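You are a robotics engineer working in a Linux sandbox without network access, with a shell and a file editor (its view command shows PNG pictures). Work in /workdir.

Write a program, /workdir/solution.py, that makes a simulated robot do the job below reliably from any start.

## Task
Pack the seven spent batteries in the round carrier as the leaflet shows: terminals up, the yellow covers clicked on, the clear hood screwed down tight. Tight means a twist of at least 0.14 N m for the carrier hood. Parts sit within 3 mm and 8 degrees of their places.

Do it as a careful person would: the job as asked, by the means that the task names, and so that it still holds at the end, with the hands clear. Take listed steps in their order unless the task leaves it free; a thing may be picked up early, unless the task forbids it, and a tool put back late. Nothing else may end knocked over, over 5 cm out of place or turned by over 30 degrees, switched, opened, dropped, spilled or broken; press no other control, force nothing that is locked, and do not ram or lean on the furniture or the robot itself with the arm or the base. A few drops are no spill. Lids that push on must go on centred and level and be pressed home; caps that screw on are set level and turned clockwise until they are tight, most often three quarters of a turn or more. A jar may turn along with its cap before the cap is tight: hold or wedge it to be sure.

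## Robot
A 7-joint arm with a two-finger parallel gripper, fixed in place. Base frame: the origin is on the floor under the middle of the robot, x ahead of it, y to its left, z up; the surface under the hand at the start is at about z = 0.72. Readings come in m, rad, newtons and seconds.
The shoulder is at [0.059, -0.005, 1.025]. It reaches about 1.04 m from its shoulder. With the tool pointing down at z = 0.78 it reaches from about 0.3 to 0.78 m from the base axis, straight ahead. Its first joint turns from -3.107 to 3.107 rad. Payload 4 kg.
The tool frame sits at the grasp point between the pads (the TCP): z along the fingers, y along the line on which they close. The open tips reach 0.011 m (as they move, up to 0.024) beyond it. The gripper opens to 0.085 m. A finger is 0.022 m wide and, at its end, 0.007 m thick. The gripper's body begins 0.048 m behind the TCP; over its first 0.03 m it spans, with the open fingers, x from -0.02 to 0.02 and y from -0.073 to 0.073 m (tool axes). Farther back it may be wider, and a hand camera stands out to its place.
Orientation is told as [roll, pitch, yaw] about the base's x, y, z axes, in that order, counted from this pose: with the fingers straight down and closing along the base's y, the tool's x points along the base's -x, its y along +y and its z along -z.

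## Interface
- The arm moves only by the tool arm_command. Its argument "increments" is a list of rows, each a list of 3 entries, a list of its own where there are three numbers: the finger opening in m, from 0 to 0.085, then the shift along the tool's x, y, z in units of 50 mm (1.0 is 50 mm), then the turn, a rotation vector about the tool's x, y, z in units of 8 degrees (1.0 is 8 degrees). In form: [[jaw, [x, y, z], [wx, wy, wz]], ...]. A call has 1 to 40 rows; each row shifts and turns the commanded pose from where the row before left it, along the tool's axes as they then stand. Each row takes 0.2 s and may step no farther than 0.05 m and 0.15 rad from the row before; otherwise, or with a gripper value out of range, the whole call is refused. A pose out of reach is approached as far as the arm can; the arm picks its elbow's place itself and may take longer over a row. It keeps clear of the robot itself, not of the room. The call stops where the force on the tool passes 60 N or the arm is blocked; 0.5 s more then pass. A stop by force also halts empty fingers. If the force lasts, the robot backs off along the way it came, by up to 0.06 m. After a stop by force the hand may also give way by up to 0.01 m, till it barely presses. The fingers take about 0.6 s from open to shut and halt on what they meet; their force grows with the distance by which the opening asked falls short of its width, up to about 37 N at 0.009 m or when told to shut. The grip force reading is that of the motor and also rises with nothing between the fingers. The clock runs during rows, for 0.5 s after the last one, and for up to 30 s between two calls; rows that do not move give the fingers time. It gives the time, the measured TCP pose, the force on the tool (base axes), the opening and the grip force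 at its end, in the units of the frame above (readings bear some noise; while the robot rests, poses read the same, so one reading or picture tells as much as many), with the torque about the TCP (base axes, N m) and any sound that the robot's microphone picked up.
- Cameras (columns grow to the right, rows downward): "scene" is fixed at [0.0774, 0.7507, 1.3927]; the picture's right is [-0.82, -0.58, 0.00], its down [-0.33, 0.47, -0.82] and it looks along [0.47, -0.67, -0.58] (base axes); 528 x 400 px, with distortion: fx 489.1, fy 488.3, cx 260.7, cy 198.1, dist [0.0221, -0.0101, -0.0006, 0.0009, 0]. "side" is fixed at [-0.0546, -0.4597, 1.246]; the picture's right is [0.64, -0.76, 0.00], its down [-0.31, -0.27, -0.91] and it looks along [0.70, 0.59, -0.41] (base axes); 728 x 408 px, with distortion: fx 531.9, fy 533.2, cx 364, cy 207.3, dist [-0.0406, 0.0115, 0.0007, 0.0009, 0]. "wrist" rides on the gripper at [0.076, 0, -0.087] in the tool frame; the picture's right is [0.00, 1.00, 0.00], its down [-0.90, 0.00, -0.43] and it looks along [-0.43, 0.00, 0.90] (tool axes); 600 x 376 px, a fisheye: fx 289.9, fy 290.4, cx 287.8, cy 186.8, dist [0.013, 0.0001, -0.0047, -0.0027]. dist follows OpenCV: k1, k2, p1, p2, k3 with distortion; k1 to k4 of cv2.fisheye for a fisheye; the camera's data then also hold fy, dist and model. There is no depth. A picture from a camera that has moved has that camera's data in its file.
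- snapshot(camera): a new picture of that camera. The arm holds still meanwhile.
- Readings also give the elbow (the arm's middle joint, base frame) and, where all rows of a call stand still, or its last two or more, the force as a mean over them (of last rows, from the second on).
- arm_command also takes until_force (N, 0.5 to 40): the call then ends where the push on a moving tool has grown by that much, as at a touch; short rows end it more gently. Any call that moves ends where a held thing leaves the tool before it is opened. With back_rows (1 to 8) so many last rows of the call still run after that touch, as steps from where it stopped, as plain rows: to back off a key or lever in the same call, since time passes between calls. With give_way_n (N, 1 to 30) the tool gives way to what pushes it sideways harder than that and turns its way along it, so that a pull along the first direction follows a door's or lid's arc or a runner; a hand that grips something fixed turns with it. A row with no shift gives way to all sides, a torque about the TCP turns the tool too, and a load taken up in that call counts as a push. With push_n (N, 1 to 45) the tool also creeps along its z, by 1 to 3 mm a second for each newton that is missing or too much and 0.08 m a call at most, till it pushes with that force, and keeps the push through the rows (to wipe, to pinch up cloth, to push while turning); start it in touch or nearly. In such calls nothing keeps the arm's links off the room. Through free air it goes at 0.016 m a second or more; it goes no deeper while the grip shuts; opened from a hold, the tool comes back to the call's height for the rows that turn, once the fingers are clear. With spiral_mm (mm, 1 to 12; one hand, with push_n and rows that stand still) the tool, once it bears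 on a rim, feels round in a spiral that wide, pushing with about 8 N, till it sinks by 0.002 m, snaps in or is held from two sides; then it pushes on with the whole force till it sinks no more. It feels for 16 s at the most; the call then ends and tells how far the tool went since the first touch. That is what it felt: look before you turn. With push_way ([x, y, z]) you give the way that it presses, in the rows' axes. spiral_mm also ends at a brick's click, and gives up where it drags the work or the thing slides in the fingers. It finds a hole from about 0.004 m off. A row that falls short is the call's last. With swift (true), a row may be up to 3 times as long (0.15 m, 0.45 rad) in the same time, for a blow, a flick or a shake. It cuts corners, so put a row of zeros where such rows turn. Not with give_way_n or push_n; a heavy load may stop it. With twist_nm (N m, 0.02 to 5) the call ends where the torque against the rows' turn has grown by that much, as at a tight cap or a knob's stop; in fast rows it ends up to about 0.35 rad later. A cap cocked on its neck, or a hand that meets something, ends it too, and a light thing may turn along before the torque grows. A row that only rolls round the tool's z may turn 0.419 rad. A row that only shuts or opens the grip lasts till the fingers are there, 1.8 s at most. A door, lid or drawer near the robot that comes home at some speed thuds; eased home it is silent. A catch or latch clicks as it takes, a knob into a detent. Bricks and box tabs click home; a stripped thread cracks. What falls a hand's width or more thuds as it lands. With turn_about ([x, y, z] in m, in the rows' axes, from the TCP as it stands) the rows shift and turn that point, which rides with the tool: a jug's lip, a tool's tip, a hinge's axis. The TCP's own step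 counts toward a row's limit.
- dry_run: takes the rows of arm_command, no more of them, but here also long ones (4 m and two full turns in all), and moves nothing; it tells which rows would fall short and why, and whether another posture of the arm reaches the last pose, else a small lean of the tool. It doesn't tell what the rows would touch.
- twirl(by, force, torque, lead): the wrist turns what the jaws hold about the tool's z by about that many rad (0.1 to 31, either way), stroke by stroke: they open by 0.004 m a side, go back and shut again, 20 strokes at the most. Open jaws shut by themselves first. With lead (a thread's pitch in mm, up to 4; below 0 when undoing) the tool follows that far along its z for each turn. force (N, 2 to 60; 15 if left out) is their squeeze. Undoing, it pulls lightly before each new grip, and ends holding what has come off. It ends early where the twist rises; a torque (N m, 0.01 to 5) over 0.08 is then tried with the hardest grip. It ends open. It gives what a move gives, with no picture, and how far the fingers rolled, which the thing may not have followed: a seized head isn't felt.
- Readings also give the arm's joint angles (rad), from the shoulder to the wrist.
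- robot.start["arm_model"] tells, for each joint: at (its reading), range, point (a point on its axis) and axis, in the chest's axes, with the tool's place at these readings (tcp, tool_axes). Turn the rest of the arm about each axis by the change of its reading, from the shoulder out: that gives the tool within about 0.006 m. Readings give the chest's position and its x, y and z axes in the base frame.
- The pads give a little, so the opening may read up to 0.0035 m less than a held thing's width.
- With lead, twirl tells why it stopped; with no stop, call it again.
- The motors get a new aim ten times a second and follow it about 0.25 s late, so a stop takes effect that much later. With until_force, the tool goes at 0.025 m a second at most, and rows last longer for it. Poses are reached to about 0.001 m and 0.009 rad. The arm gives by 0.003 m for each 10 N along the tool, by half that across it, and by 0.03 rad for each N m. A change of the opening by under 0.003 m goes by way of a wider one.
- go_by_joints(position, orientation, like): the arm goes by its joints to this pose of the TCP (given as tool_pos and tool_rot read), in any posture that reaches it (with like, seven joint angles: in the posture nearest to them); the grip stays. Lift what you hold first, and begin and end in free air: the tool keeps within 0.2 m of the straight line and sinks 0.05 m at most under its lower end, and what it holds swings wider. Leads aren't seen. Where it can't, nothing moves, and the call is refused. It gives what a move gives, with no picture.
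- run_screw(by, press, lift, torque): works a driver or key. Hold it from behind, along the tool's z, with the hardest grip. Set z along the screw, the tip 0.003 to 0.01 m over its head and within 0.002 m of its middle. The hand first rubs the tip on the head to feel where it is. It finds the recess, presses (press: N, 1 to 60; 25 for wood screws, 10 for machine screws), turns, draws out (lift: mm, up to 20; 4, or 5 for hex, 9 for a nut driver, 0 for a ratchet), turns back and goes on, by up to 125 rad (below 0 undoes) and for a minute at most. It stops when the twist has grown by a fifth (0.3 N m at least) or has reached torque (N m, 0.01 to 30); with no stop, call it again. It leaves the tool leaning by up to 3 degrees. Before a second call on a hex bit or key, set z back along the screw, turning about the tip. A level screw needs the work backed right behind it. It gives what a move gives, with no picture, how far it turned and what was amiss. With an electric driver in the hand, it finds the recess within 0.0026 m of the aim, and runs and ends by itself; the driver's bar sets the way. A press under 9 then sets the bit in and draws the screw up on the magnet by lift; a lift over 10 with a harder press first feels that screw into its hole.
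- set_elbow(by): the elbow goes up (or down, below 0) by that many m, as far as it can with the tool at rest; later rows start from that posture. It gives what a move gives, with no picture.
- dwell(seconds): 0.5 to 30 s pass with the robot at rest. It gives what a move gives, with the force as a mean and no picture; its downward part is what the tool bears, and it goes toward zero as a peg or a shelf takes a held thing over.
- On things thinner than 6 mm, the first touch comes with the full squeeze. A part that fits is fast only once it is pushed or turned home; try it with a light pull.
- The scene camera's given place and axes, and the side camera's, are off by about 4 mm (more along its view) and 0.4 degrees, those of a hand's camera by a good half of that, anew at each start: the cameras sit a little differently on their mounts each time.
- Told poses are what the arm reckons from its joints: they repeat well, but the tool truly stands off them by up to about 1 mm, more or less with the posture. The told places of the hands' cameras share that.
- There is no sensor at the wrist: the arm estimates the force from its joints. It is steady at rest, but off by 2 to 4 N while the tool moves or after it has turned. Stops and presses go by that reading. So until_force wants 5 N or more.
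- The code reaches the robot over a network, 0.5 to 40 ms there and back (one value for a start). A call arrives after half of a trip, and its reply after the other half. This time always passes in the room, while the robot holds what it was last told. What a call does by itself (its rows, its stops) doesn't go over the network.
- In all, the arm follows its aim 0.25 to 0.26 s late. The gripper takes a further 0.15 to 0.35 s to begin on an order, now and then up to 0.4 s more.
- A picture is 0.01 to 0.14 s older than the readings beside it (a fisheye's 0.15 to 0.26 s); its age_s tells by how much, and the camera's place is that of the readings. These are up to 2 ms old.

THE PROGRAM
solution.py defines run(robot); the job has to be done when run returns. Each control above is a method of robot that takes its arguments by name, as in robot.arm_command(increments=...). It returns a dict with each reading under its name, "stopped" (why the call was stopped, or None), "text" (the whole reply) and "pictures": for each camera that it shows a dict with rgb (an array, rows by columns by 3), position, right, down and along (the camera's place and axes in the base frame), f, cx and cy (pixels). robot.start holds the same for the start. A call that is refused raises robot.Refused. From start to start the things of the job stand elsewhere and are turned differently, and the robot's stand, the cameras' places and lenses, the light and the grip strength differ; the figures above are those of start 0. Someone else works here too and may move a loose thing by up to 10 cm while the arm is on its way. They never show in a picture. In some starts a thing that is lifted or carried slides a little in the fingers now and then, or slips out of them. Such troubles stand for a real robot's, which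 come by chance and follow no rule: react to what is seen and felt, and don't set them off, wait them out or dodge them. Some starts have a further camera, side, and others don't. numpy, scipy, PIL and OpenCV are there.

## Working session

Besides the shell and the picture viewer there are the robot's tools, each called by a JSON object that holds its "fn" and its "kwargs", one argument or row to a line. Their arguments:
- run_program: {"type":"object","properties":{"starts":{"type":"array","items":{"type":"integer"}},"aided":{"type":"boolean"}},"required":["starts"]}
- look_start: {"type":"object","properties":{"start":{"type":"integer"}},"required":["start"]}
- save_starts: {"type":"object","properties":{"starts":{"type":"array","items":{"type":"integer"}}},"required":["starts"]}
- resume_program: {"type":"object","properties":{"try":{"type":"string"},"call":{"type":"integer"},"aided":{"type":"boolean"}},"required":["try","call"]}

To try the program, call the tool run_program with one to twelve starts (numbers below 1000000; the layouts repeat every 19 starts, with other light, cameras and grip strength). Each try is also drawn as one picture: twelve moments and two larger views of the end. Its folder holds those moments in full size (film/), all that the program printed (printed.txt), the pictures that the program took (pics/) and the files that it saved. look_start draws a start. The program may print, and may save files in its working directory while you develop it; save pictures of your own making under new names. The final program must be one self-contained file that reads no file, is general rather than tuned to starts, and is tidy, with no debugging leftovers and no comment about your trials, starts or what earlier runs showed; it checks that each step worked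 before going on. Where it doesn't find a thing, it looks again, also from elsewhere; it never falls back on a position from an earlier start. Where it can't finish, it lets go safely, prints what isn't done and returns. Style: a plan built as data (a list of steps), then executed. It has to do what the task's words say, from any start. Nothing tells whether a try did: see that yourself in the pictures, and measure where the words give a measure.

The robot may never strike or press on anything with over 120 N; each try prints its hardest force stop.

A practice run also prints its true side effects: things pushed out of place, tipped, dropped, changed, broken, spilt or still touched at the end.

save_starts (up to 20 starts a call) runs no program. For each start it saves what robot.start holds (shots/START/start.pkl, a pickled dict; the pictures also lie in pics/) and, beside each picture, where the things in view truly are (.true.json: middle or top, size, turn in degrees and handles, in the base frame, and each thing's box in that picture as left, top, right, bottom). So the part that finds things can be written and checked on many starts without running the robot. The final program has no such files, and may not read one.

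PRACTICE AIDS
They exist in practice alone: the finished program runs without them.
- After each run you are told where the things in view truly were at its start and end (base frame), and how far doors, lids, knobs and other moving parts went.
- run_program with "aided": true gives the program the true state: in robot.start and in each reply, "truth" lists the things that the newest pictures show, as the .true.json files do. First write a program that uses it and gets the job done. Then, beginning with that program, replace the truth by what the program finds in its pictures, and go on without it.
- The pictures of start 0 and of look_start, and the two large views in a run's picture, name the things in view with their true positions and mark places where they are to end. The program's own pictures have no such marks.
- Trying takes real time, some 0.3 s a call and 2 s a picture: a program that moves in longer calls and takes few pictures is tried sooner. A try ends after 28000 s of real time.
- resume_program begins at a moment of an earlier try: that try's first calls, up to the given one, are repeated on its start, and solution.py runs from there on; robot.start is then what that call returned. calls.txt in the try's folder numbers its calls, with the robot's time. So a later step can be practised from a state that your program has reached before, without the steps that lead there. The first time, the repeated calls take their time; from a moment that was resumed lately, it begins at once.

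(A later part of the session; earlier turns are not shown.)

View /workdir/runs/003_start1/pics/000_wrist.png

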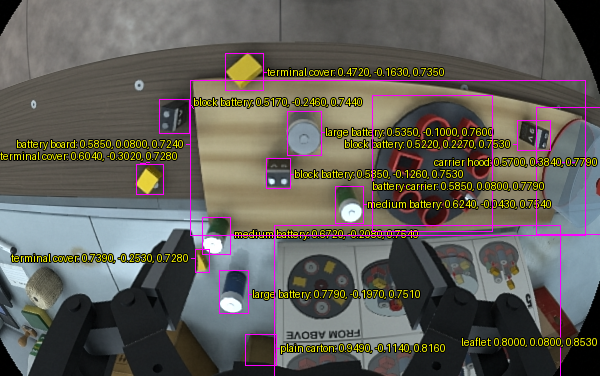

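View /workdir/runs/002_start0/film.png

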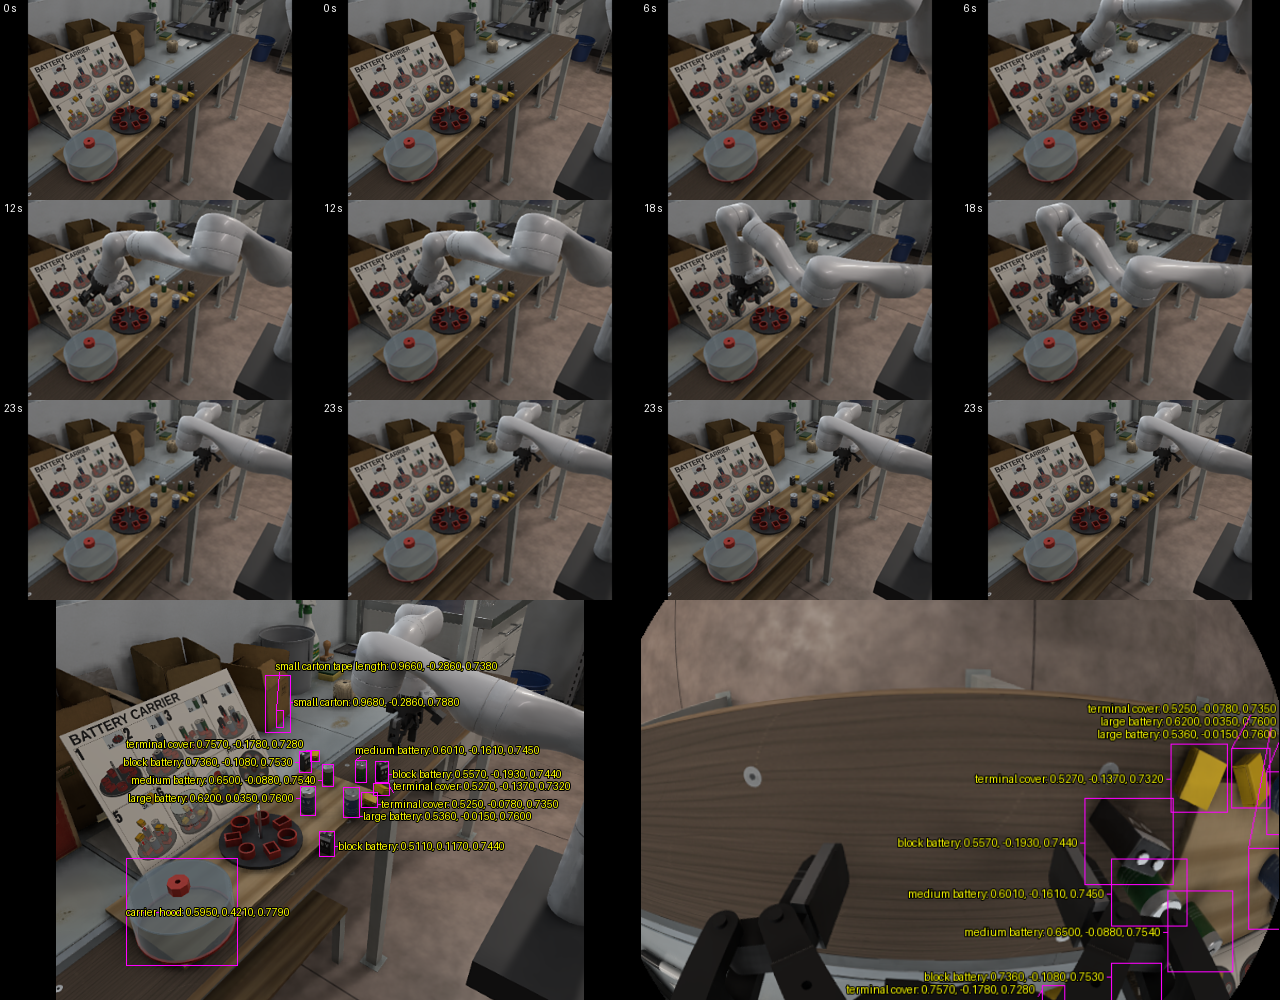

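View /workdir/v/m_wrist1.png

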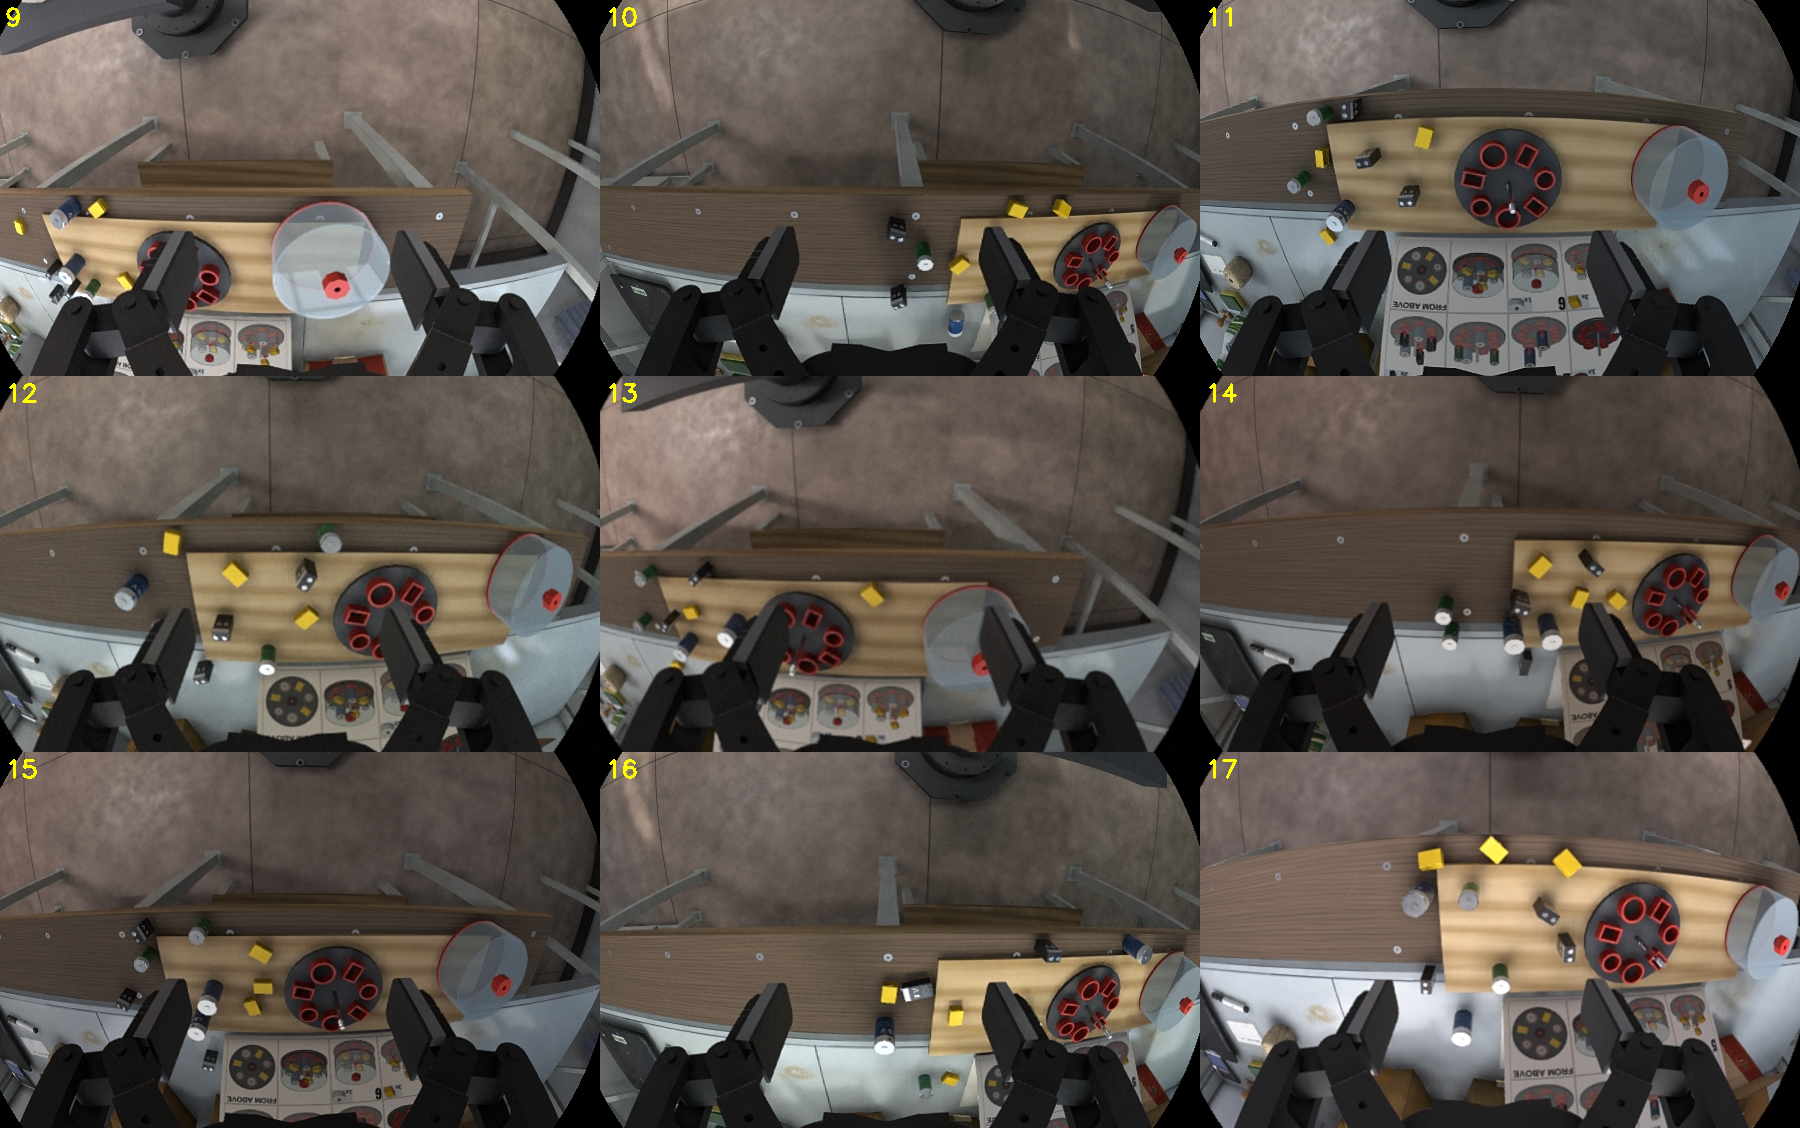

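```bash
mkdir -p /workdir/dev; cd /workdir/dev; cat > base.py <<'E'
import numpy as np, pickle, time, cv2
from scipy.spatial.transform import Rotation as Rot
from scipy.optimize import least_squares
R0=np.diag([-1.,1,-1]); UP=np.array([0,0,1.])
def rmat(rpy): return Rot.from_euler('xyz',rpy).as_matrix()@R0
def rpy(R): return Rot.from_matrix(R@R0).as_euler('xyz')
def rv(v): return Rot.from_rotvec(v).as_matrix()
def logr(R): return Rot.from_matrix(R).as_rotvec()
def down(h,pitch=0.,roll=0.):
    x=np.array([np.cos(h),np.sin(h),0]); z=-UP
    return np.column_stack([x,np.cross(z,x),z])@rv([0,pitch,0])@rv([roll,0,0])
class Kin:
    def __init__(s,start):
        m=start['arm_model']; c=np.array(start['chest position'])
        s.q0=np.array(m['at']); s.lim=np.array(m['range']); s.pt=np.array(m['point'])+c; s.ax=np.array(m['axis']); s.ax/=np.linalg.norm(s.ax,axis=1)[:,None]
        s.tcp=np.array(m['tcp'])+c; s.R=np.array(m['tool_axes']).T
    def fk(s,q):
        R=np.eye(3);t=np.zeros(3);P=[];A=[]
        for i in range(7):
            P.append(R@s.pt[i]+t);A.append(R@s.ax[i])
            Ri=rv(s.ax[i]*(q[i]-s.q0[i])); t=t+R@(s.pt[i]-Ri@s.pt[i]); R=R@Ri
        return R@s.tcp+t,R@s.R,np.array(P),np.array(A)
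    def ik(s,p,R,q3=0.):
        az=np.arctan2(p[1],p[0]-0.06); h=np.arctan2(R[1,1],R[0,1])+np.pi/2
        q=np.array([az,0.8,q3,1.2,0,1.1,(h-az+np.pi)%(2*np.pi)-np.pi])
        for it in range(60):
            pp,RR,P,A=s.fk(q); e=np.r_[p-pp,0.3*logr(R@RR.T)]
            if np.linalg.norm(e)<1e-5: break
            J=np.vstack([np.cross(A,pp-P).T,0.3*A.T]); J[:,2]=0
            d=J.T@np.linalg.solve(J@J.T+1e-5*np.eye(6),e); q=q+d*min(1,0.4/np.abs(d).max())
        return (q+np.pi)%(2*np.pi)-np.pi,np.linalg.norm(e)
class A:
    def __init__(s,r):
        s.r=r; s.k=Kin(r.start); s.jaw=0.085; s.shots=[]; s.take(r.start)
    def take(s,o,tag=None):
        s.o=o; s.p=np.array(o['tool_pos']); s.R=rmat(o['tool_rot']); s.q=np.array(o['joint angles'])
        if tag:
            extra=[l for l in o['text'].split('\n') if not l.startswith(('t:','tool_','wrist_','grip_w','finger_f','joint','elbow','chest'))]
            print(f"{tag} t={o['t']} p={o['tool_pos']} r={o['tool_rot']} F={o['wrist_force']} T={o['wrist_torque']} w={o['grip_width']} ff={o['finger_force']} q={np.round(s.q,2).tolist()}",o['stopped'] or '',*extra)
        return o
    def rows(s,p,R,step=0.04,rot=None):
        p=np.array(p,float); r=logr(s.R.T@R) if rot is None else rot
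        n=int(max(1,np.ceil(np.linalg.norm(p-s.p)/step),np.ceil(np.linalg.norm(r)/0.14)))
        rows=[];Rc=s.R.copy()
        for i in range(n):
            rows.append([s.jaw,(Rc.T@(p-s.p)/n/0.05).tolist(),(r/n/np.radians(8)).tolist()]); Rc=Rc@rv(r/n)
        return rows
    def go(s,p,R=None,jaw=None,step=0.04,rot=None,tag='go',still=0,**k):
        if jaw is not None: s.jaw=jaw
        if R is None: R=s.R
        return s.take(s.r.arm_command(increments=s.rows(p,R,step,rot)+[[s.jaw,[0,0,0],[0,0,0]]]*still,**k),tag+str(np.round(p,4).tolist()))
    def fine(s,p,R,n=2):
        for i in range(n): s.go(p,R,tag='fine')
    def grip(s,w,n=1,**k):
        s.jaw=w; return s.take(s.r.arm_command(increments=[[w,[0,0,0],[0,0,0]]]*n,**k),f'grip {w}')
    def joints(s,p,R,q3=0.):
        q,e=s.k.ik(np.array(p),R,q3); print('ik',q.round(2),round(e,4))
        return s.take(s.r.go_by_joints(position=list(map(float,p)),orientation=rpy(R).tolist(),like=q.tolist()),'joints'+str(np.round(p,4).tolist()))
    def snap(s,cam='wrist'):
        o=s.r.snapshot(camera=cam); d=dict(o['pictures'][cam]); d.update(cam=cam,truth=o.get('truth'),p=s.p,R=s.R,q=s.q,w=s.o['grip_width']); s.shots.append(d); return d
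    def truth(s,name): return [t for t in s.o['truth'] if t['name']==name]
    def save(s): pickle.dump(s.shots,open('shots.pkl','wb'))
E
cat > e1.py <<'E'
def run(robot):
    a=A(robot); c=np.array([0.585,0.08,0.75])
    a.go(a.p+[0,0,0.03])
    a.joints([0.56,0.08,0.95],down(-2.6))
    for h,z,off in [(-2.6,0.87,0),(-1.57,0.87,0),(-0.8,0.9,0.01),(0,0.94,0.02),(0.8,0.9,0.01),(1.57,0.87,0),(2.4,0.87,0),(2.9,0.86,0.02)]:
        R=down(h); p=c.copy(); p[2]=z; p[:2]-=off*R[:2,0]
        a.go(p,R); a.snap()
    for h,pt,z,off in [(2.7,-0.6,0.83,-0.07),(2.0,-0.6,0.83,-0.07),(2.7,0.4,0.87,0.07),(2.7,0,0.97,0.02)]:
        R=down(h,pt); p=c.copy(); p[2]=z; p[:2]-=off*np.array([np.cos(h),np.sin(h)])
        a.go(np.r_[a.p[:2],max(a.p[2],0.89)]); a.go(np.r_[p[:2],0.89],R)
        a.go(p,R); a.snap()
    a.go([0.6,0.0,0.9],down(2.7))
    for i in range(3): a.fine([0.6,0.0,0.9],down(2.7),1)
    a.go(a.p+[0.0005,0,0]);a.go(a.p+[0.0005,0,0]);a.go(a.p+[0.0005,0,0]);a.go(a.p+[0,0.0005,0]);a.go(a.p+[0,0.0005,0]);a.go(a.p+[0,0.0005,0])
    a.go([0.6,-0.01,0.87],down(2.7))
    for w in [0.06,0.04,0.025,0.0]:
        a.grip(w); a.snap()
    a.snap('side');a.snap('scene')
    a.save()
E
cat > mk.sh <<'E'
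#!/bin/bash
cd /workdir/dev; cat "$@" > ../solution.py
E
chmod +x mk.sh; ./mk.sh base.py e1.py; python3 -c "
from base import *
k=Kin(pickle.load(open('../shots/1/start.pkl','rb')))
p,R,P,Ax=k.fk(np.zeros(7)); print(p.round(4),R.round(3),P.round(4),Ax.round(3),sep='\n')
print(k.ik(np.array([0.56,0.08,0.95]),down(-2.6)))
print(down(0,0.3).round(2))
"
```

```text
[6.0000e-02 1.5000e-03 2.0694e+00]
[[-1.  0. -0.]
 [-0. -1. -0.]
 [-0. -0.  1.]]
[[ 6.0100e-02  0.0000e+00  8.9650e-01]
 [ 6.0100e-02 -5.3000e-03  1.0249e+00]
 [ 6.0100e-02 -1.1700e-02  1.2353e+00]
 [ 6.0100e-02 -5.4000e-03  1.4456e+00]
 [ 6.0100e-02  1.0000e-03  1.6540e+00]
 [ 6.0000e-02  1.1000e-03  1.7599e+00]
 [ 6.0000e-02  1.4000e-03  1.9274e+00]]
[[ 0.  0.  1.]
 [ 0.  1.  0.]
 [-0.  0. -1.]
 [-0.  1.  0.]
 [ 0.  0. -1.]
 [-0.  1.  0.]
 [ 0.  0. -1.]]
(array([ 1.56097798e-01,  5.44503201e-01,  0.00000000e+00,  1.43640670e+00,
        1.24743475e-04,  1.16076787e+00, -2.75611893e+00]), np.float64(2.014025119800366e-07))
[[ 0.96  0.    0.3 ]
 [ 0.   -1.    0.  ]
 [ 0.3   0.   -0.96]]
```

{"fn": "run_program", "kwargs": {
  "starts": [1],
  "aided": true
}}

```text
start 1: the program ran to its end; ended at 44 s after 55 calls; force stops 0; side effects: none; picture: runs/004_start1/film.png
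truly, at the start (base frame, m): large battery middle [0.535, -0.1, 0.76], turned 36.0 degrees; block battery middle [0.517, -0.246, 0.744], turned -15.0 degrees; medium battery middle [0.672, -0.208, 0.754], turned 61.0 degrees; block battery middle [0.585, -0.126, 0.753], turned -91.0 degrees; large battery middle [0.779, -0.197, 0.751], turned 134.0 degrees; block battery middle [0.522, 0.227, 0.753], turned 2.0 degrees; medium battery middle [0.624, -0.043, 0.754], turned 74.0 degrees; terminal cover middle [0.739, -0.253, 0.728], turned -168.0 degrees; terminal cover middle [0.472, -0.163, 0.735], turned -50.0 degrees; terminal cover middle [0.604, -0.302, 0.728], turned 136.0 degrees; carrier hood middle [0.57, 0.384, 0.779], turned -76.0 degrees; battery carrier middle [0.585, 0.08, 0.779], turned -90.0 degrees; battery board middle [0.585, 0.08, 0.724], turned -90.0 degrees; leaflet middle [0.8, 0.08, 0.853], turned -90.0 degrees; plain carton top front flap middle [0.95, -0.114, 0.944], turned to 2.0 degrees (shut 90.0, open 0.0); plain carton middle [0.949, -0.114, 0.816], turned -106.0 degrees
truly, at the end (base frame, m): large battery middle [0.535, -0.1, 0.76], turned 36.0 degrees; block battery middle [0.517, -0.246, 0.744], turned -15.0 degrees; medium battery middle [0.672, -0.208, 0.754], turned 61.0 degrees; block battery middle [0.585, -0.126, 0.753], turned -91.0 degrees; large battery middle [0.779, -0.197, 0.751], turned 134.0 degrees; block battery middle [0.522, 0.227, 0.753], turned 2.0 degrees; medium battery middle [0.624, -0.043, 0.754], turned 74.0 degrees; terminal cover middle [0.739, -0.253, 0.728], turned -168.0 degrees; terminal cover middle [0.472, -0.163, 0.735], turned -50.0 degrees; terminal cover middle [0.604, -0.302, 0.728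], turned 136.0 degrees; carrier hood middle [0.57, 0.384, 0.779], turned -76.0 degrees; battery carrier middle [0.585, 0.08, 0.779], turned -90.0 degrees; battery board middle [0.585, 0.08, 0.724], turned -90.0 degrees; leaflet middle [0.8, 0.08, 0.853], turned -90.0 degrees; foil-lined carton middle [0.954, 0.044, 0.801], turned -93.0 degrees; plain carton middle [0.949, -0.114, 0.816], turned -106.0 degrees
truly, parts that move: plain carton top front flap turns from 90 (shut) to 0 (open) degrees: 2 at the start, 2 to 2 on the way, 2 at the end; green-marked carton top front flap turns from 90 (shut) to 0 (open) degrees: -1 at the start, -1 to -1 on the way, -1 at the end; green-marked carton tape length turns from 0 (shut) to 165 (open) degrees: -90 at the start, -90 to -90 on the way, -90 at the end; red carton top front flap turns from 90 (shut) to 0 (open) degrees: -52.8 at the start, -52.8 to -52.8 on the way, -52.8 at the end
0852 ff=0.0 q=[-0.5, 0.9, -1.03, 1.36, 0.77, 1.3, 2.15] 
fine[0.6, 0.0, 0.9] t=33.5 p=[0.6006, 0.0001, 0.8997] r=[0.0, 0.002, -0.44] F=[0.9, -0.9, 0.6] T=[0.17, 0.25, 0.01] w=0.0852 ff=0.0 q=[-0.5, 0.91, -1.02, 1.35, 0.77, 1.3, 2.15] 
fine[0.6, 0.0, 0.9] t=34.2 p=[0.6005, -0.0, 0.8996] r=[0.0, 0.002, -0.44] F=[0.6, -0.5, 0.1] T=[0.18, 0.12, 0.01] w=0.0852 ff=0.0 q=[-0.5, 0.91, -1.02, 1.35, 0.77, 1.3, 2.15] 
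go[0.601, 0.0, 0.8996] t=35.0 p=[0.6005, -0.0, 0.8997] r=[0.0, 0.0, -0.44] F=[0.9, -0.7, 0.4] T=[0.23, 0.18, 0.05] w=0.0852 ff=0.1 q=[-0.5, 0.91, -1.02, 1.35, 0.77, 1.3, 2.15] 
go[0.601, 0.0, 0.8997] t=35.7 p=[0.6005, -0.0, 0.8997] r=[0.0, 0.0, -0.44] F=[0.7, -0.5, 0.3] T=[0.22, 0.16, 0.03] w=0.0852 ff=0.1 q=[-0.5, 0.91, -1.02, 1.35, 0.77, 1.3, 2.15] 
go[0.601, 0.0, 0.8997] t=36.4 p=[0.6013, 0.0002, 0.9003] r=[0.0, 0.002, -0.44] F=[0.1, -1.4, 0.7] T=[-0.02, 0.11, -0.02] w=0.0852 ff=0.1 q=[-0.5, 0.91, -1.02, 1.35, 0.77, 1.3, 2.15] 
go[0.6013, 0.0007, 0.9003] t=37.1 p=[0.6013, 0.0001, 0.9002] r=[0.0, 0.0, -0.449] F=[0.0, -1.0, 0.7] T=[0.12, -0.01, -0.1] w=0.0852 ff=0.0 q=[-0.49, 0.9, -1.02, 1.35, 0.77, 1.3, 2.14] 
go[0.6013, 0.0006, 0.9002] t=37.8 p=[0.6018, 0.0007, 0.9004] r=[0.0, 0.0, -0.449] F=[1.2, -0.5, -0.3] T=[-0.02, 0.21, -0.14] w=0.0852 ff=0.1 q=[-0.49, 0.91, -1.02, 1.35, 0.77, 1.3, 2.14] 
go[0.6018, 0.0012, 0.9004] t=38.5 p=[0.6012, 0.0018, 0.9002] r=[0.0, 0.0, -0.449] F=[0.8, -2.1, 0.0] T=[0.39, 0.15, -0.13] w=0.0852 ff=0.1 q=[-0.49, 0.91, -1.02, 1.35, 0.77, 1.3, 2.14] 
go[0.6, -0.01, 0.87] t=39.2 p=[0.6003, -0.0097, 0.8698] r=[0.002, 0.002, -0.438] F=[0.8, -1.4, 0.0] T=[0.18, 0.06, -0.03] w=0.0852 ff=0.1 q=[-0.51, 0.94, -1.0, 1.4, 0.8, 1.24, 2.15] 
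grip 0.06 t=40.3 p=[0.6004, -0.0103, 0.8699] r=[0.0, 0.002, -0.438] F=[0.7, -1.1, -0.1] T=[0.09, 0.11, -0.06] w=0.0604 ff=0.1 q=[-0.51, 0.94, -1.0, 1.4, 0.8, 1.24, 2.15]  mean force: [0.41, -1.06, -0.03]
grip 0.04 t=41.6 p=[0.6004, -0.0103, 0.8699] r=[0.0, 0.002, -0.438] F=[0.4, -1.8, 0.0] T=[0.18, 0.03, -0.11] w=0.0404 ff=0.1 q=[-0.51, 0.94, -1.0, 1.4, 0.8, 1.24, 2.15]  mean force: [0.59, -1.49, -0.07]
grip 0.025 t=42.7 p=[0.6004, -0.0103, 0.8699] r=[0.0, 0.002, -0.438] F=[1.2, -0.9, 0.2] T=[0.03, 0.16, -0.04] w=0.0252 ff=0.0 q=[-0.51, 0.94, -1.0, 1.4, 0.8, 1.24, 2.15]  mean force: [0.68, -1.25, 0.14]
grip 0.0 t=43.9 p=[0.6004, -0.0103, 0.8699] r=[0.0, 0.002, -0.438] F=[1.7, -1.2, -0.2] T=[0.08, 0.25, -0.12] w=0.0 ff=22.5 q=[-0.51, 0.94, -1.0, 1.4, 0.8, 1.24, 2.15]  mean force: [1.33, -0.89, 0.07]
```

```bash
cd /workdir; head -24 runs/004_start1/printed.txt | sed 's/F=.*ff=[0-9.]*//' ; python3 -c "
import pickle,cv2,numpy as np
s=pickle.load(open('runs/004_start1/shots.pkl','rb'))
ims=[o['rgb'][::-1,::-1,::-1] for o in s if o['cam']=='wrist']
ims=ims[:12]+ims[13:]
cv2.imwrite('v/a.png',np.vstack([np.hstack(ims[i:i+3]) for i in range(0,15,3)]))
print(s[3]['position'],s[3]['p'],s[3]['right'],s[3]['along'])
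"
```

```text
go[0.5318, -0.1129, 1.0012] t=1.2 p=[0.5314, -0.113, 1.0007] r=[0.0, -0.002, 0.0]  q=[0.22, 0.52, 0.75, 1.44, -0.35, 1.32, -2.6] 
ik [ 0.16  0.54  0.    1.44  0.    1.16 -2.76] 0.0
joints[0.56, 0.08, 0.95] t=3.7 p=[0.5604, 0.0802, 0.9499] r=[0.002, 0.003, 0.543]  q=[0.19, 0.55, 0.05, 1.43, -0.03, 1.17, -2.73] 
go[0.585, 0.08, 0.87] t=4.8 p=[0.585, 0.0797, 0.8698] r=[-0.004, 0.0, 0.543]  q=[0.17, 0.69, 0.04, 1.46, -0.02, 0.99, -2.73] 
go[0.585, 0.08, 0.87] t=7.0 p=[0.5851, 0.0796, 0.8701] r=[-0.004, -0.002, 1.571]  q=[0.01, 0.7, -0.24, 1.45, 0.18, 1.0, -1.86] 
go[0.578, 0.0872, 0.9] t=8.7 p=[0.5785, 0.0871, 0.9004] r=[0.005, 0.0, 2.337]  q=[-0.08, 0.69, -0.42, 1.42, 0.3, 1.1, -1.2] 
go[0.565, 0.08, 0.94] t=10.4 p=[0.5644, 0.0798, 0.9403] r=[-0.005, 0.002, -3.14]  q=[-0.23, 0.66, -0.66, 1.42, 0.41, 1.2, -0.48] 
go[0.578, 0.0728, 0.9] t=12.1 p=[0.5774, 0.0733, 0.8999] r=[-0.004, 0.0, -2.339]  q=[-0.31, 0.79, -0.82, 1.43, 0.59, 1.19, 0.21] 
go[0.585, 0.08, 0.87] t=13.9 p=[0.5859, 0.0797, 0.8694] r=[0.002, -0.002, -1.574]  q=[-0.34, 0.91, -0.96, 1.43, 0.77, 1.2, 0.85] 
go[0.585, 0.08, 0.87] t=15.6 p=[0.5849, 0.08, 0.8699] r=[0.001, 0.0, -0.737]  q=[-0.4, 1.0, -1.15, 1.43, 0.92, 1.3, 1.59] 
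go[0.6044, 0.0752, 0.86] t=16.9 p=[0.6044, 0.0751, 0.8607] r=[0.003, 0.003, -0.241]  q=[-0.4, 1.08, -1.21, 1.36, 1.0, 1.36, 2.09] 
go[0.6044, 0.0751, 0.89] t=17.6 p=[0.6049, 0.0751, 0.89] r=[0.003, 0.002, -0.244]  q=[-0.4, 1.04, -1.24, 1.33, 0.97, 1.42, 2.11] 
go[0.5217, 0.1099, 0.89] t=19.3 p=[0.5208, 0.1099, 0.8891] r=[-0.004, -0.602, -0.44]  q=[0.01, 0.57, -0.74, 2.09, 1.4, 0.9, 0.97] 
go[0.5217, 0.1099, 0.83] t=20.2 p=[0.522, 0.1105, 0.8307] r=[-0.006, -0.601, -0.44]  q=[0.08, 0.71, -0.66, 2.13, 1.61, 0.9, 0.75] 
go[0.522, 0.1105, 0.89] t=21.2 p=[0.522, 0.1093, 0.8899] r=[-0.004, -0.601, -0.438]  q=[0.02, 0.56, -0.72, 2.09, 1.39, 0.89, 0.99] 
go[0.5559, 0.1437, 0.89] t=22.9 p=[0.5557, 0.144, 0.8899] r=[0.002, -0.597, -1.147]  q=[0.27, 0.81, -0.61, 1.52, 1.01, 1.37, 0.77] 
go[0.5559, 0.1437, 0.83] t=23.8 p=[0.5566, 0.1436, 0.8291] r=[0.002, -0.6, -1.143]  q=[0.29, 0.91, -0.58, 1.56, 1.08, 1.29, 0.67] 
go[0.5566, 0.1436, 0.89] t=24.7 p=[0.5565, 0.1432, 0.8912] r=[0.005, -0.595, -1.145]  q=[0.27, 0.8, -0.61, 1.52, 1.01, 1.37, 0.78] 
go[0.6483, 0.0501, 0.89] t=27.1 p=[0.6483, 0.0514, 0.8895] r=[0.002, 0.398, -0.435]  q=[-0.16, 1.25, -0.96, 0.48, 0.64, 1.91, 2.44] 
go[0.6483, 0.0501, 0.87] t=27.8 p=[0.6485, 0.0489, 0.8707] r=[-0.009, 0.402, -0.45]  q=[-0.17, 1.27, -0.96, 0.5, 0.64, 1.88, 2.43] 
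go[0.6485, 0.0489, 0.89] t=28.5 p=[0.6482, 0.0499, 0.8899] r=[-0.009, 0.402, -0.45]  q=[-0.16, 1.26, -0.95, 0.46, 0.64, 1.92, 2.43] 
go[0.6031, 0.0715, 0.89] t=29.9 p=[0.6037, 0.0703, 0.8898] r=[-0.002, -0.003, -0.443]  q=[-0.35, 0.92, -1.0, 1.34, 0.78, 1.28, 2.03] 
go[0.6031, 0.0715, 0.97] t=31.0 p=[0.6023, 0.0719, 0.9697] r=[0.003, -0.002, -0.44]  q=[-0.34, 0.83, -1.04, 1.21, 0.7, 1.45, 2.1] 
go[0.6, 0.0, 0.9] t=32.1 p=[0.6002, -0.0005, 0.9002] r=[0.002, 0.002, -0.44]  q=[-0.5, 0.91, -1.03, 1.35, 0.77, 1.3, 2.15] 
[0.6402 0.0793 1.0274] [0.5644 0.0798 0.9403] [ 0.0015 -1.     -0.0044] [-0.4281  0.0033 -0.9037]
```

View /workdir/v/a.png

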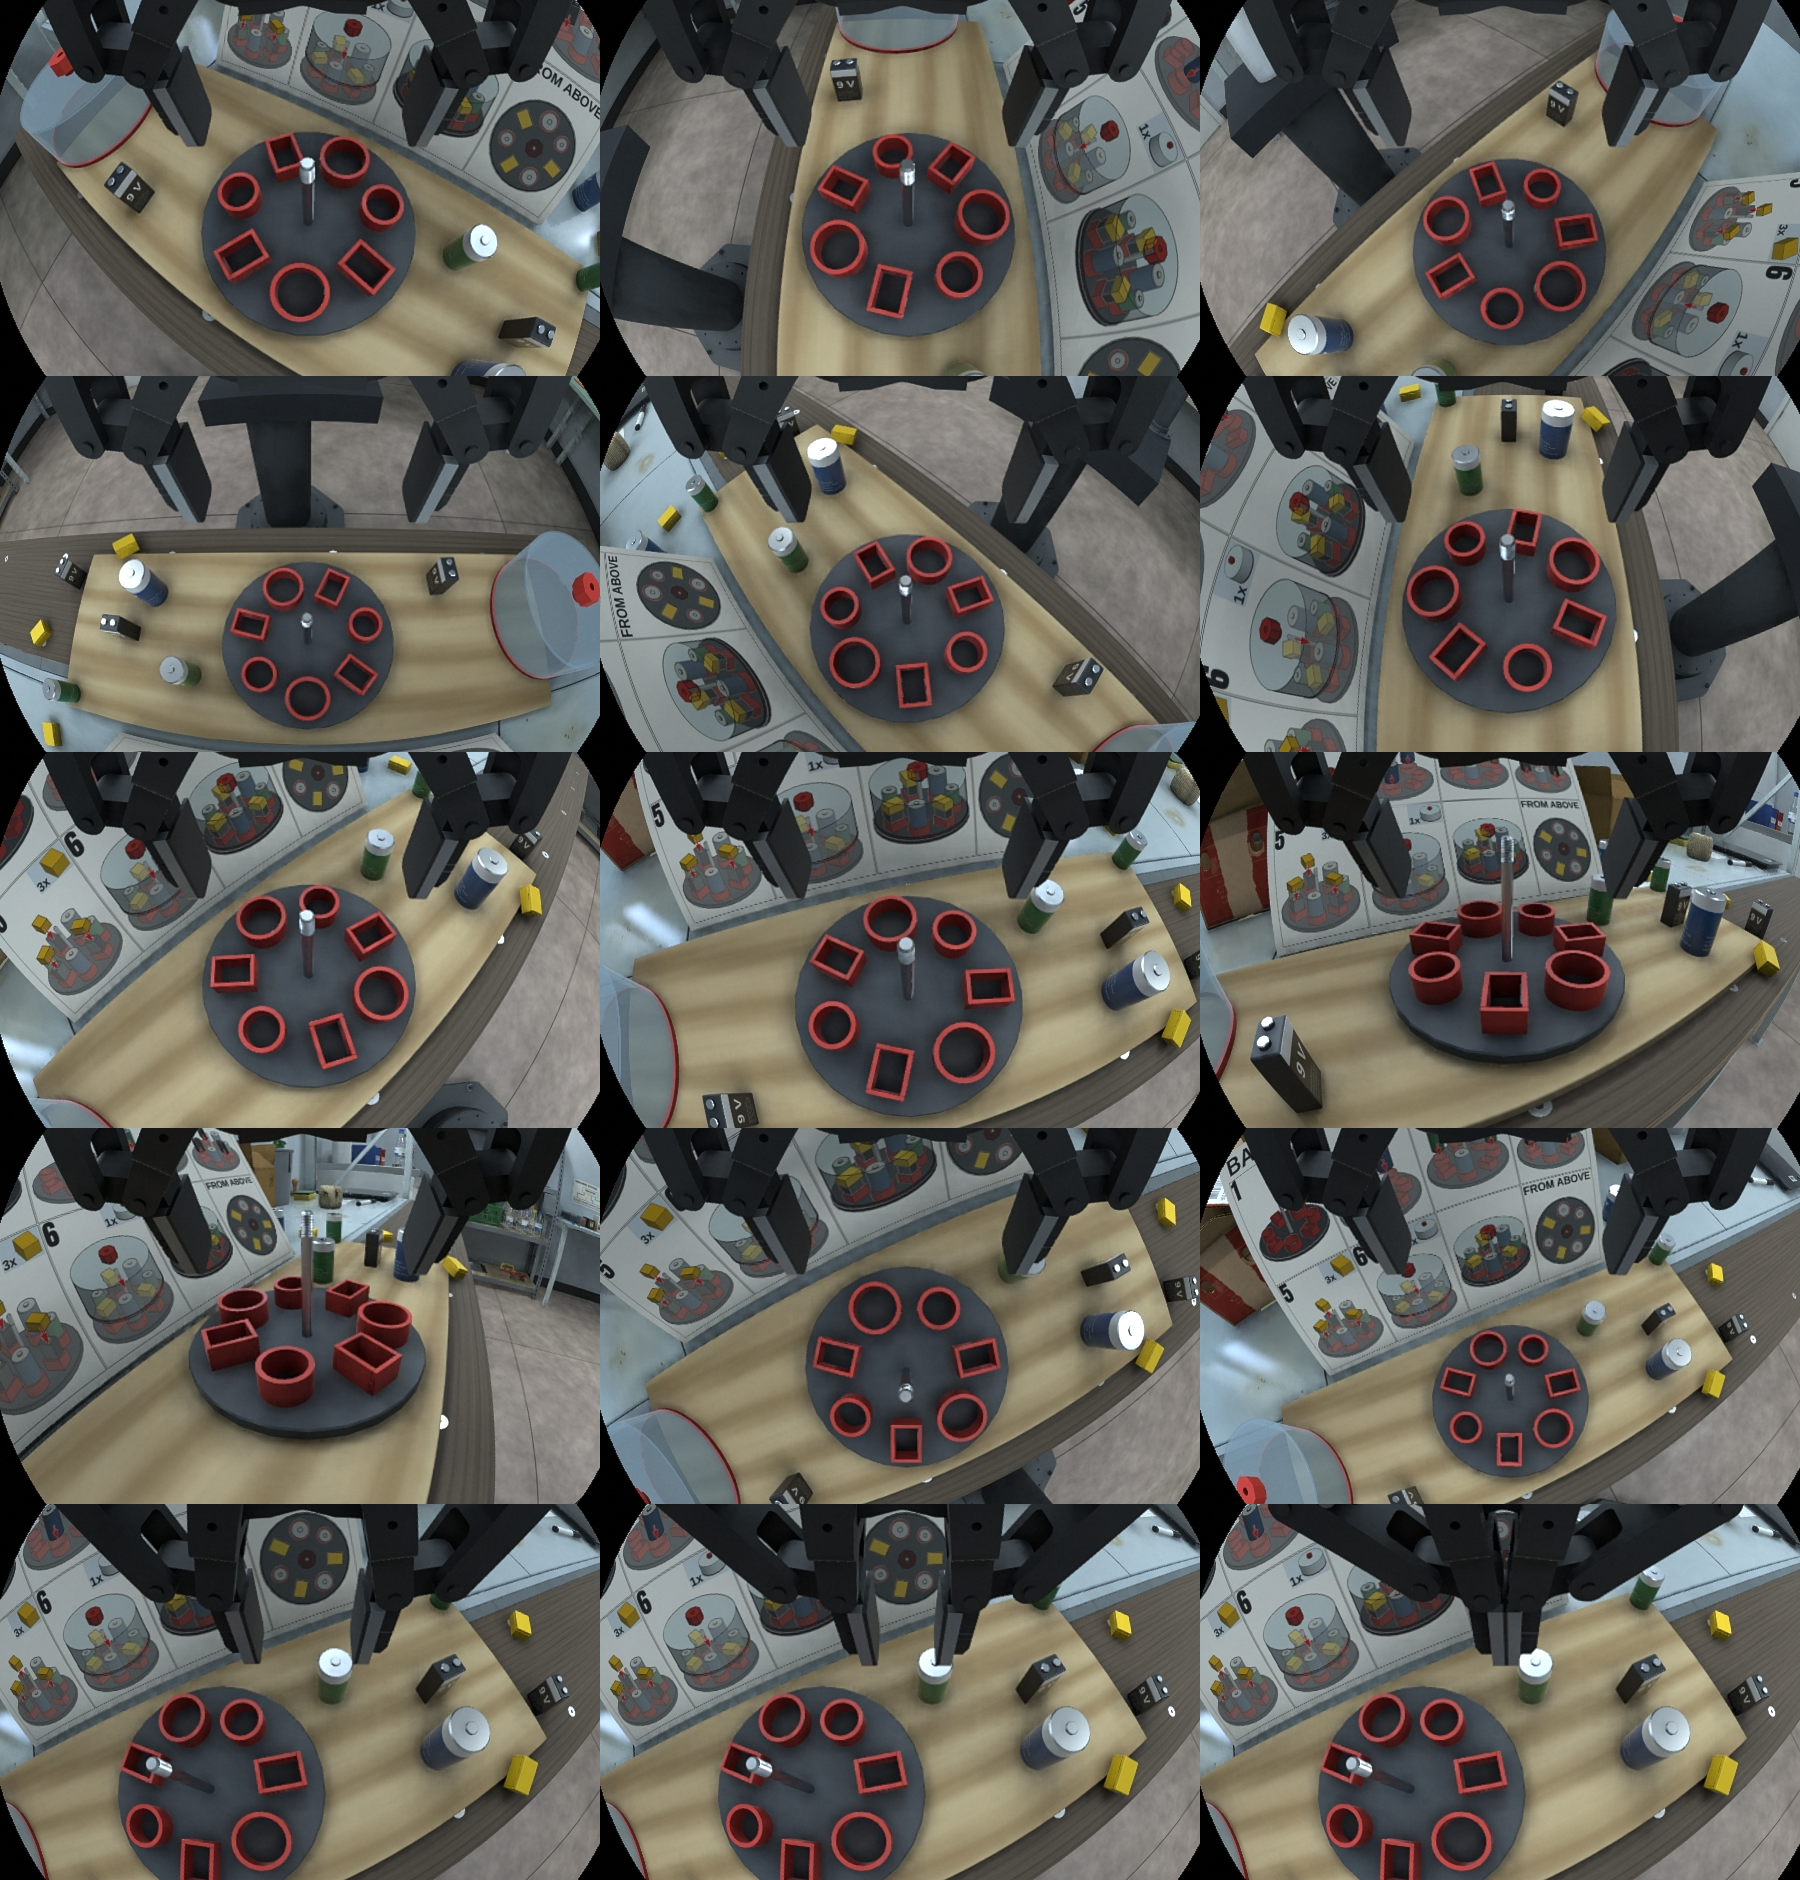

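```bash
cd /workdir/dev; cat > fitc.py <<'E'
from base import *
import sys
from scipy.ndimage import map_coordinates
def cam(s,corr=np.zeros(6)):
    Rc=np.column_stack([s['right'],s['down'],s['along']]); u,_,vt=np.linalg.svd(Rc); Rc=u@vt
    return np.array(s['position'])+Rc@corr[:3], Rc@rv(corr[3:6])
def proj(s,P,corr=np.zeros(6)):
    c,Rc=cam(s,corr); X=(P-c)@Rc; r=np.hypot(X[...,0],X[...,1])+1e-12; th=np.arctan2(r,X[...,2]); k=s['dist']
    d=th*(1+k[0]*th**2+k[1]*th**4+k[2]*th**6+k[3]*th**8)/r
    return np.stack([s['f']*d*X[...,0]+s['cx'],s['fy']*d*X[...,1]+s['cy']],-1)
KIND='LBMBLBM'
def model(g):
    rad,zr,Li,Lo,Mi,Mo,ai,ao,bi,bo,Rd,zd=g[:12]
    P=[];N=[]
    for i,k in enumerate(KIND):
        a=2*np.pi*i/7; e=np.array([np.cos(a),np.sin(a),0]); f=np.array([-np.sin(a),np.cos(a),0]); c=rad*e+[0,0,zr]
        if len(g)>12: c=c+g[12+3*i]*e+g[13+3*i]*f+g[14+3*i]*UP
        if k!='B':
            t=np.arange(24)*2*np.pi/24; n=np.outer(np.cos(t),e)+np.outer(np.sin(t),f)
            ri,ro=(Li,Lo) if k=='L' else (Mi,Mo)
            P+=[c+ri*n,c+ro*n]; N+=[n,-n]
        else:
            for (u,v,hi,ho,l) in [(e,f,ai,ao,0.007),(f,e,bi,bo,0.011)]:
                t=np.linspace(-l,l,6)[:,None]
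                for sg in (1,-1):
                    P+=[c+sg*hi*u+t*v,c+sg*ho*u+t*v]; N+=[np.tile(sg*u,(6,1)),np.tile(-sg*u,(6,1))]
    t=np.arange(60)*2*np.pi/60; n=np.column_stack([np.cos(t),np.sin(t),0*t]); P.append(Rd*n+[0,0,zd]); N.append(n)
    return np.vstack(P),np.vstack(N)
def place(P,pose): return P@rv([0,0,pose[3]]).T+pose[:3]
def search(s,P,N,corr,rng):
    uv=proj(s,P,corr); T=np.cross(N,UP); t=proj(s,P+1e-4*T,corr)-uv; t/=np.linalg.norm(t,axis=1)[:,None]
    n=np.column_stack([-t[:,1],t[:,0]]); sg=np.sign(((proj(s,P+1e-4*N,corr)-uv)*n).sum(1)); n*=sg[:,None]
    o=np.arange(-rng-1,rng+1.01,0.25); q=uv[:,None]+o[None,:,None]*n[:,None]
    im=(s['rgb'][...,0]/255.)**2.2
    pr=sum(map_coordinates(im,[q[...,1]+k*t[:,1:2],q[...,0]+k*t[:,0:1]],order=3) for k in (-1,0,1))/3 if 0 else sum(map_coordinates(s['rgb'][...,0].astype(float),[q[...,1]+k*t[:,1:2],q[...,0]+k*t[:,0:1]],order=3) for k in (-1,0,1))/3
    gr=pr[:,4:]-pr[:,:-4]; oo=o[2:-2]; j=gr[:,1:-1].argmax(1)+1; i=np.arange(len(j))
    a,b,c=gr[i,j-1],gr[i,j],gr[i,j+1]; ok=(b>=a)&(b>=c)&(b>10)
    d=oo[j]+0.25*0.5*(a-c)/np.minimum(a-2*b+c,-1e-6)
    return uv+d[:,None]*n,n,ok
if __name__=='__main__':
    S=[s for s in pickle.load(open('../runs/004_start1/shots.pkl','rb')) if s['cam']=='wrist']; S=S[:12]+S[13:14]
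    g=np.array([0.058,0.026,0.0175,0.0205,0.014,0.017,0.014,0.017,0.01,0.013,0.088,0.008]); pose=np.array([0.585,0.08,0.729,0]); corr=np.zeros(6)
    dv=np.zeros((len(S),6)); g=np.r_[g,np.zeros(21)]
    for it,rng in enumerate([5,4,3,2,2,1.5,1.5]):
        P,N=model(g); M=[search(s,place(P,pose),N@rv([0,0,pose[3]]).T,corr+dv[i],rng) for i,s in enumerate(S)]
        free=it>=4
        for s,m in zip(S,M):
            c=cam(s)[0]; Pw=place(P,pose); m[2][-60:]&=((c-Pw[-60:])*N[-60:]).sum(1)<0
        def un(x): return x[:33],np.r_[x[33:35],0.729,x[35]],x[36:42],x[42:].reshape(-1,6)
        def f(x):
            g,pose,corr,dv=un(x); P=place(model(g)[0],pose)
            return np.concatenate([((proj(s,P,corr+dv[i])-m[0])*m[1]).sum(1)[m[2]] for i,(s,m) in enumerate(zip(S,M))]+[corr/([0.003]*3+[0.005]*3)*0.3,(dv/np.array([0.0005]*3+[0.002]*3)).ravel()*(1 if free else 100),g[12:]/0.001*(1 if free else 100)])
        r=least_squares(f,np.r_[g,pose[:2],pose[3],corr,dv.ravel()],loss='soft_l1',f_scale=0.3,x_scale=0.001,max_nfev=6)
        g,pose,corr,dv=un(r.x); print(it,np.median(abs(r.fun)).round(3),(g[:12]*1000).round(2),pose.round(4),(corr*1000).round(2))
    print((dv*1000).round(2)); print((g[12:].reshape(7,3)*1000).round(2))
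    out=[]
    for i in (1,8):
        s=S[i]; im=cv2.resize(s['rgb'][:,:,::-1],None,fx=4,fy=4,interpolation=cv2.INTER_CUBIC)
        for u in proj(s,place(model(g)[0],pose),corr+dv[i]): cv2.circle(im,tuple(((u+0.5)*4-0.5).round().astype(int).tolist()),1,(0,255,0),-1)
        for z in (0.008,0.085,0.1): cv2.circle(im,tuple((proj(s,place(np.array([[0,0,z]]),pose),corr+dv[i])[0]*4+1.5).astype(int).tolist()),2,(255,0,255),-1)
        out.append(im[100:1200,700:1650][::-1,::-1])
    cv2.imwrite('../v/a.png',np.hstack(out))
E
time python3 fitc.py
```

```text
0 1.296 [57.81 26.31 17.11 20.42 13.39 16.73 13.97 17.    9.66 12.64 88.16  7.97] [ 0.5865  0.0805  0.729  -0.    ] [-3.88  0.93  0.35 -0.31 -0.92 -0.17]
1 0.419 [57.25 27.78 16.76 20.33 12.92 16.48 13.86 16.96  9.3  12.38 88.4   7.88] [0.5859 0.0796 0.729  0.    ] [-2.39  0.89  1.1  -0.53 -0.61  0.01]
2 0.389 [57.22 27.77 16.83 20.33 13.   16.5  13.83 16.89  9.28 12.37 88.31  7.86] [5.861e-01 7.980e-02 7.290e-01 1.000e-04] [-2.63  0.96  1.22 -0.58 -0.68  0.02]
3 0.379 [57.22 27.77 16.84 20.33 13.   16.51 13.83 16.89  9.28 12.37 88.3   7.86] [5.861e-01 7.980e-02 7.290e-01 1.000e-04] [-2.63  0.95  1.24 -0.58 -0.68  0.02]
4 0.112 [56.81 26.65 16.74 20.16 12.95 16.39 13.72 16.74  9.24 12.27 87.41  7.58] [0.586  0.0798 0.729  0.0011] [-1.98 -0.59  3.82 -4.09 -2.31 -1.01]
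5 0.104 [56.79 26.69 16.74 20.16 12.95 16.39 13.71 16.73  9.24 12.27 87.34  7.76] [ 5.859e-01  7.990e-02  7.290e-01 -3.000e-04] [-1.89 -0.59  3.78 -4.26 -3.47 -0.62]
6 0.104 [56.79 26.69 16.74 20.16 12.95 16.39 13.71 16.73  9.24 12.27 87.35  7.76] [ 5.859e-01  7.990e-02  7.290e-01 -3.000e-04] [-1.89 -0.58  3.77 -4.23 -3.48 -0.66]
[[-0.1  -0.05  0.15  0.99  2.95 -0.66]
 [ 0.28  0.03 -0.76 -1.64  0.14  4.58]
 [ 0.11 -0.   -0.77  0.34 -0.21 -0.22]
 [-0.1  -0.04  0.12  0.28 -1.38  1.61]
 [ 0.05 -0.46  0.56  0.02 -0.11  1.93]
 [-0.42 -0.04 -0.06 -0.07 -0.25  0.13]
 [ 0.42 -0.02 -0.32 -0.39 -0.15  8.01]
 [-0.05  0.39  0.31 -0.46 -2.11  7.11]
 [-0.97 -0.12  0.11  3.41 -0.02 -1.86]
 [-0.9   0.1  -0.03 -0.15 -0.46 -4.1 ]
 [ 0.13 -0.    0.62  1.96  0.31 -2.33]
 [ 0.01  0.43 -0.35 -2.52  2.46 -0.23]
 [ 0.33 -0.03 -0.06 -0.28  1.97 -0.69]]
[[-0.02  0.    0.14]
 [-0.02 -0.01 -0.04]
 [-0.    0.08  0.14]
 [-0.03  0.05 -0.15]
 [ 0.02  0.02  0.01]
 [ 0.07  0.04 -0.18]
 [-0.   -0.03  0.07]]
real	0m5.971s
user	0m9.571s
sys	0m0.160s
```

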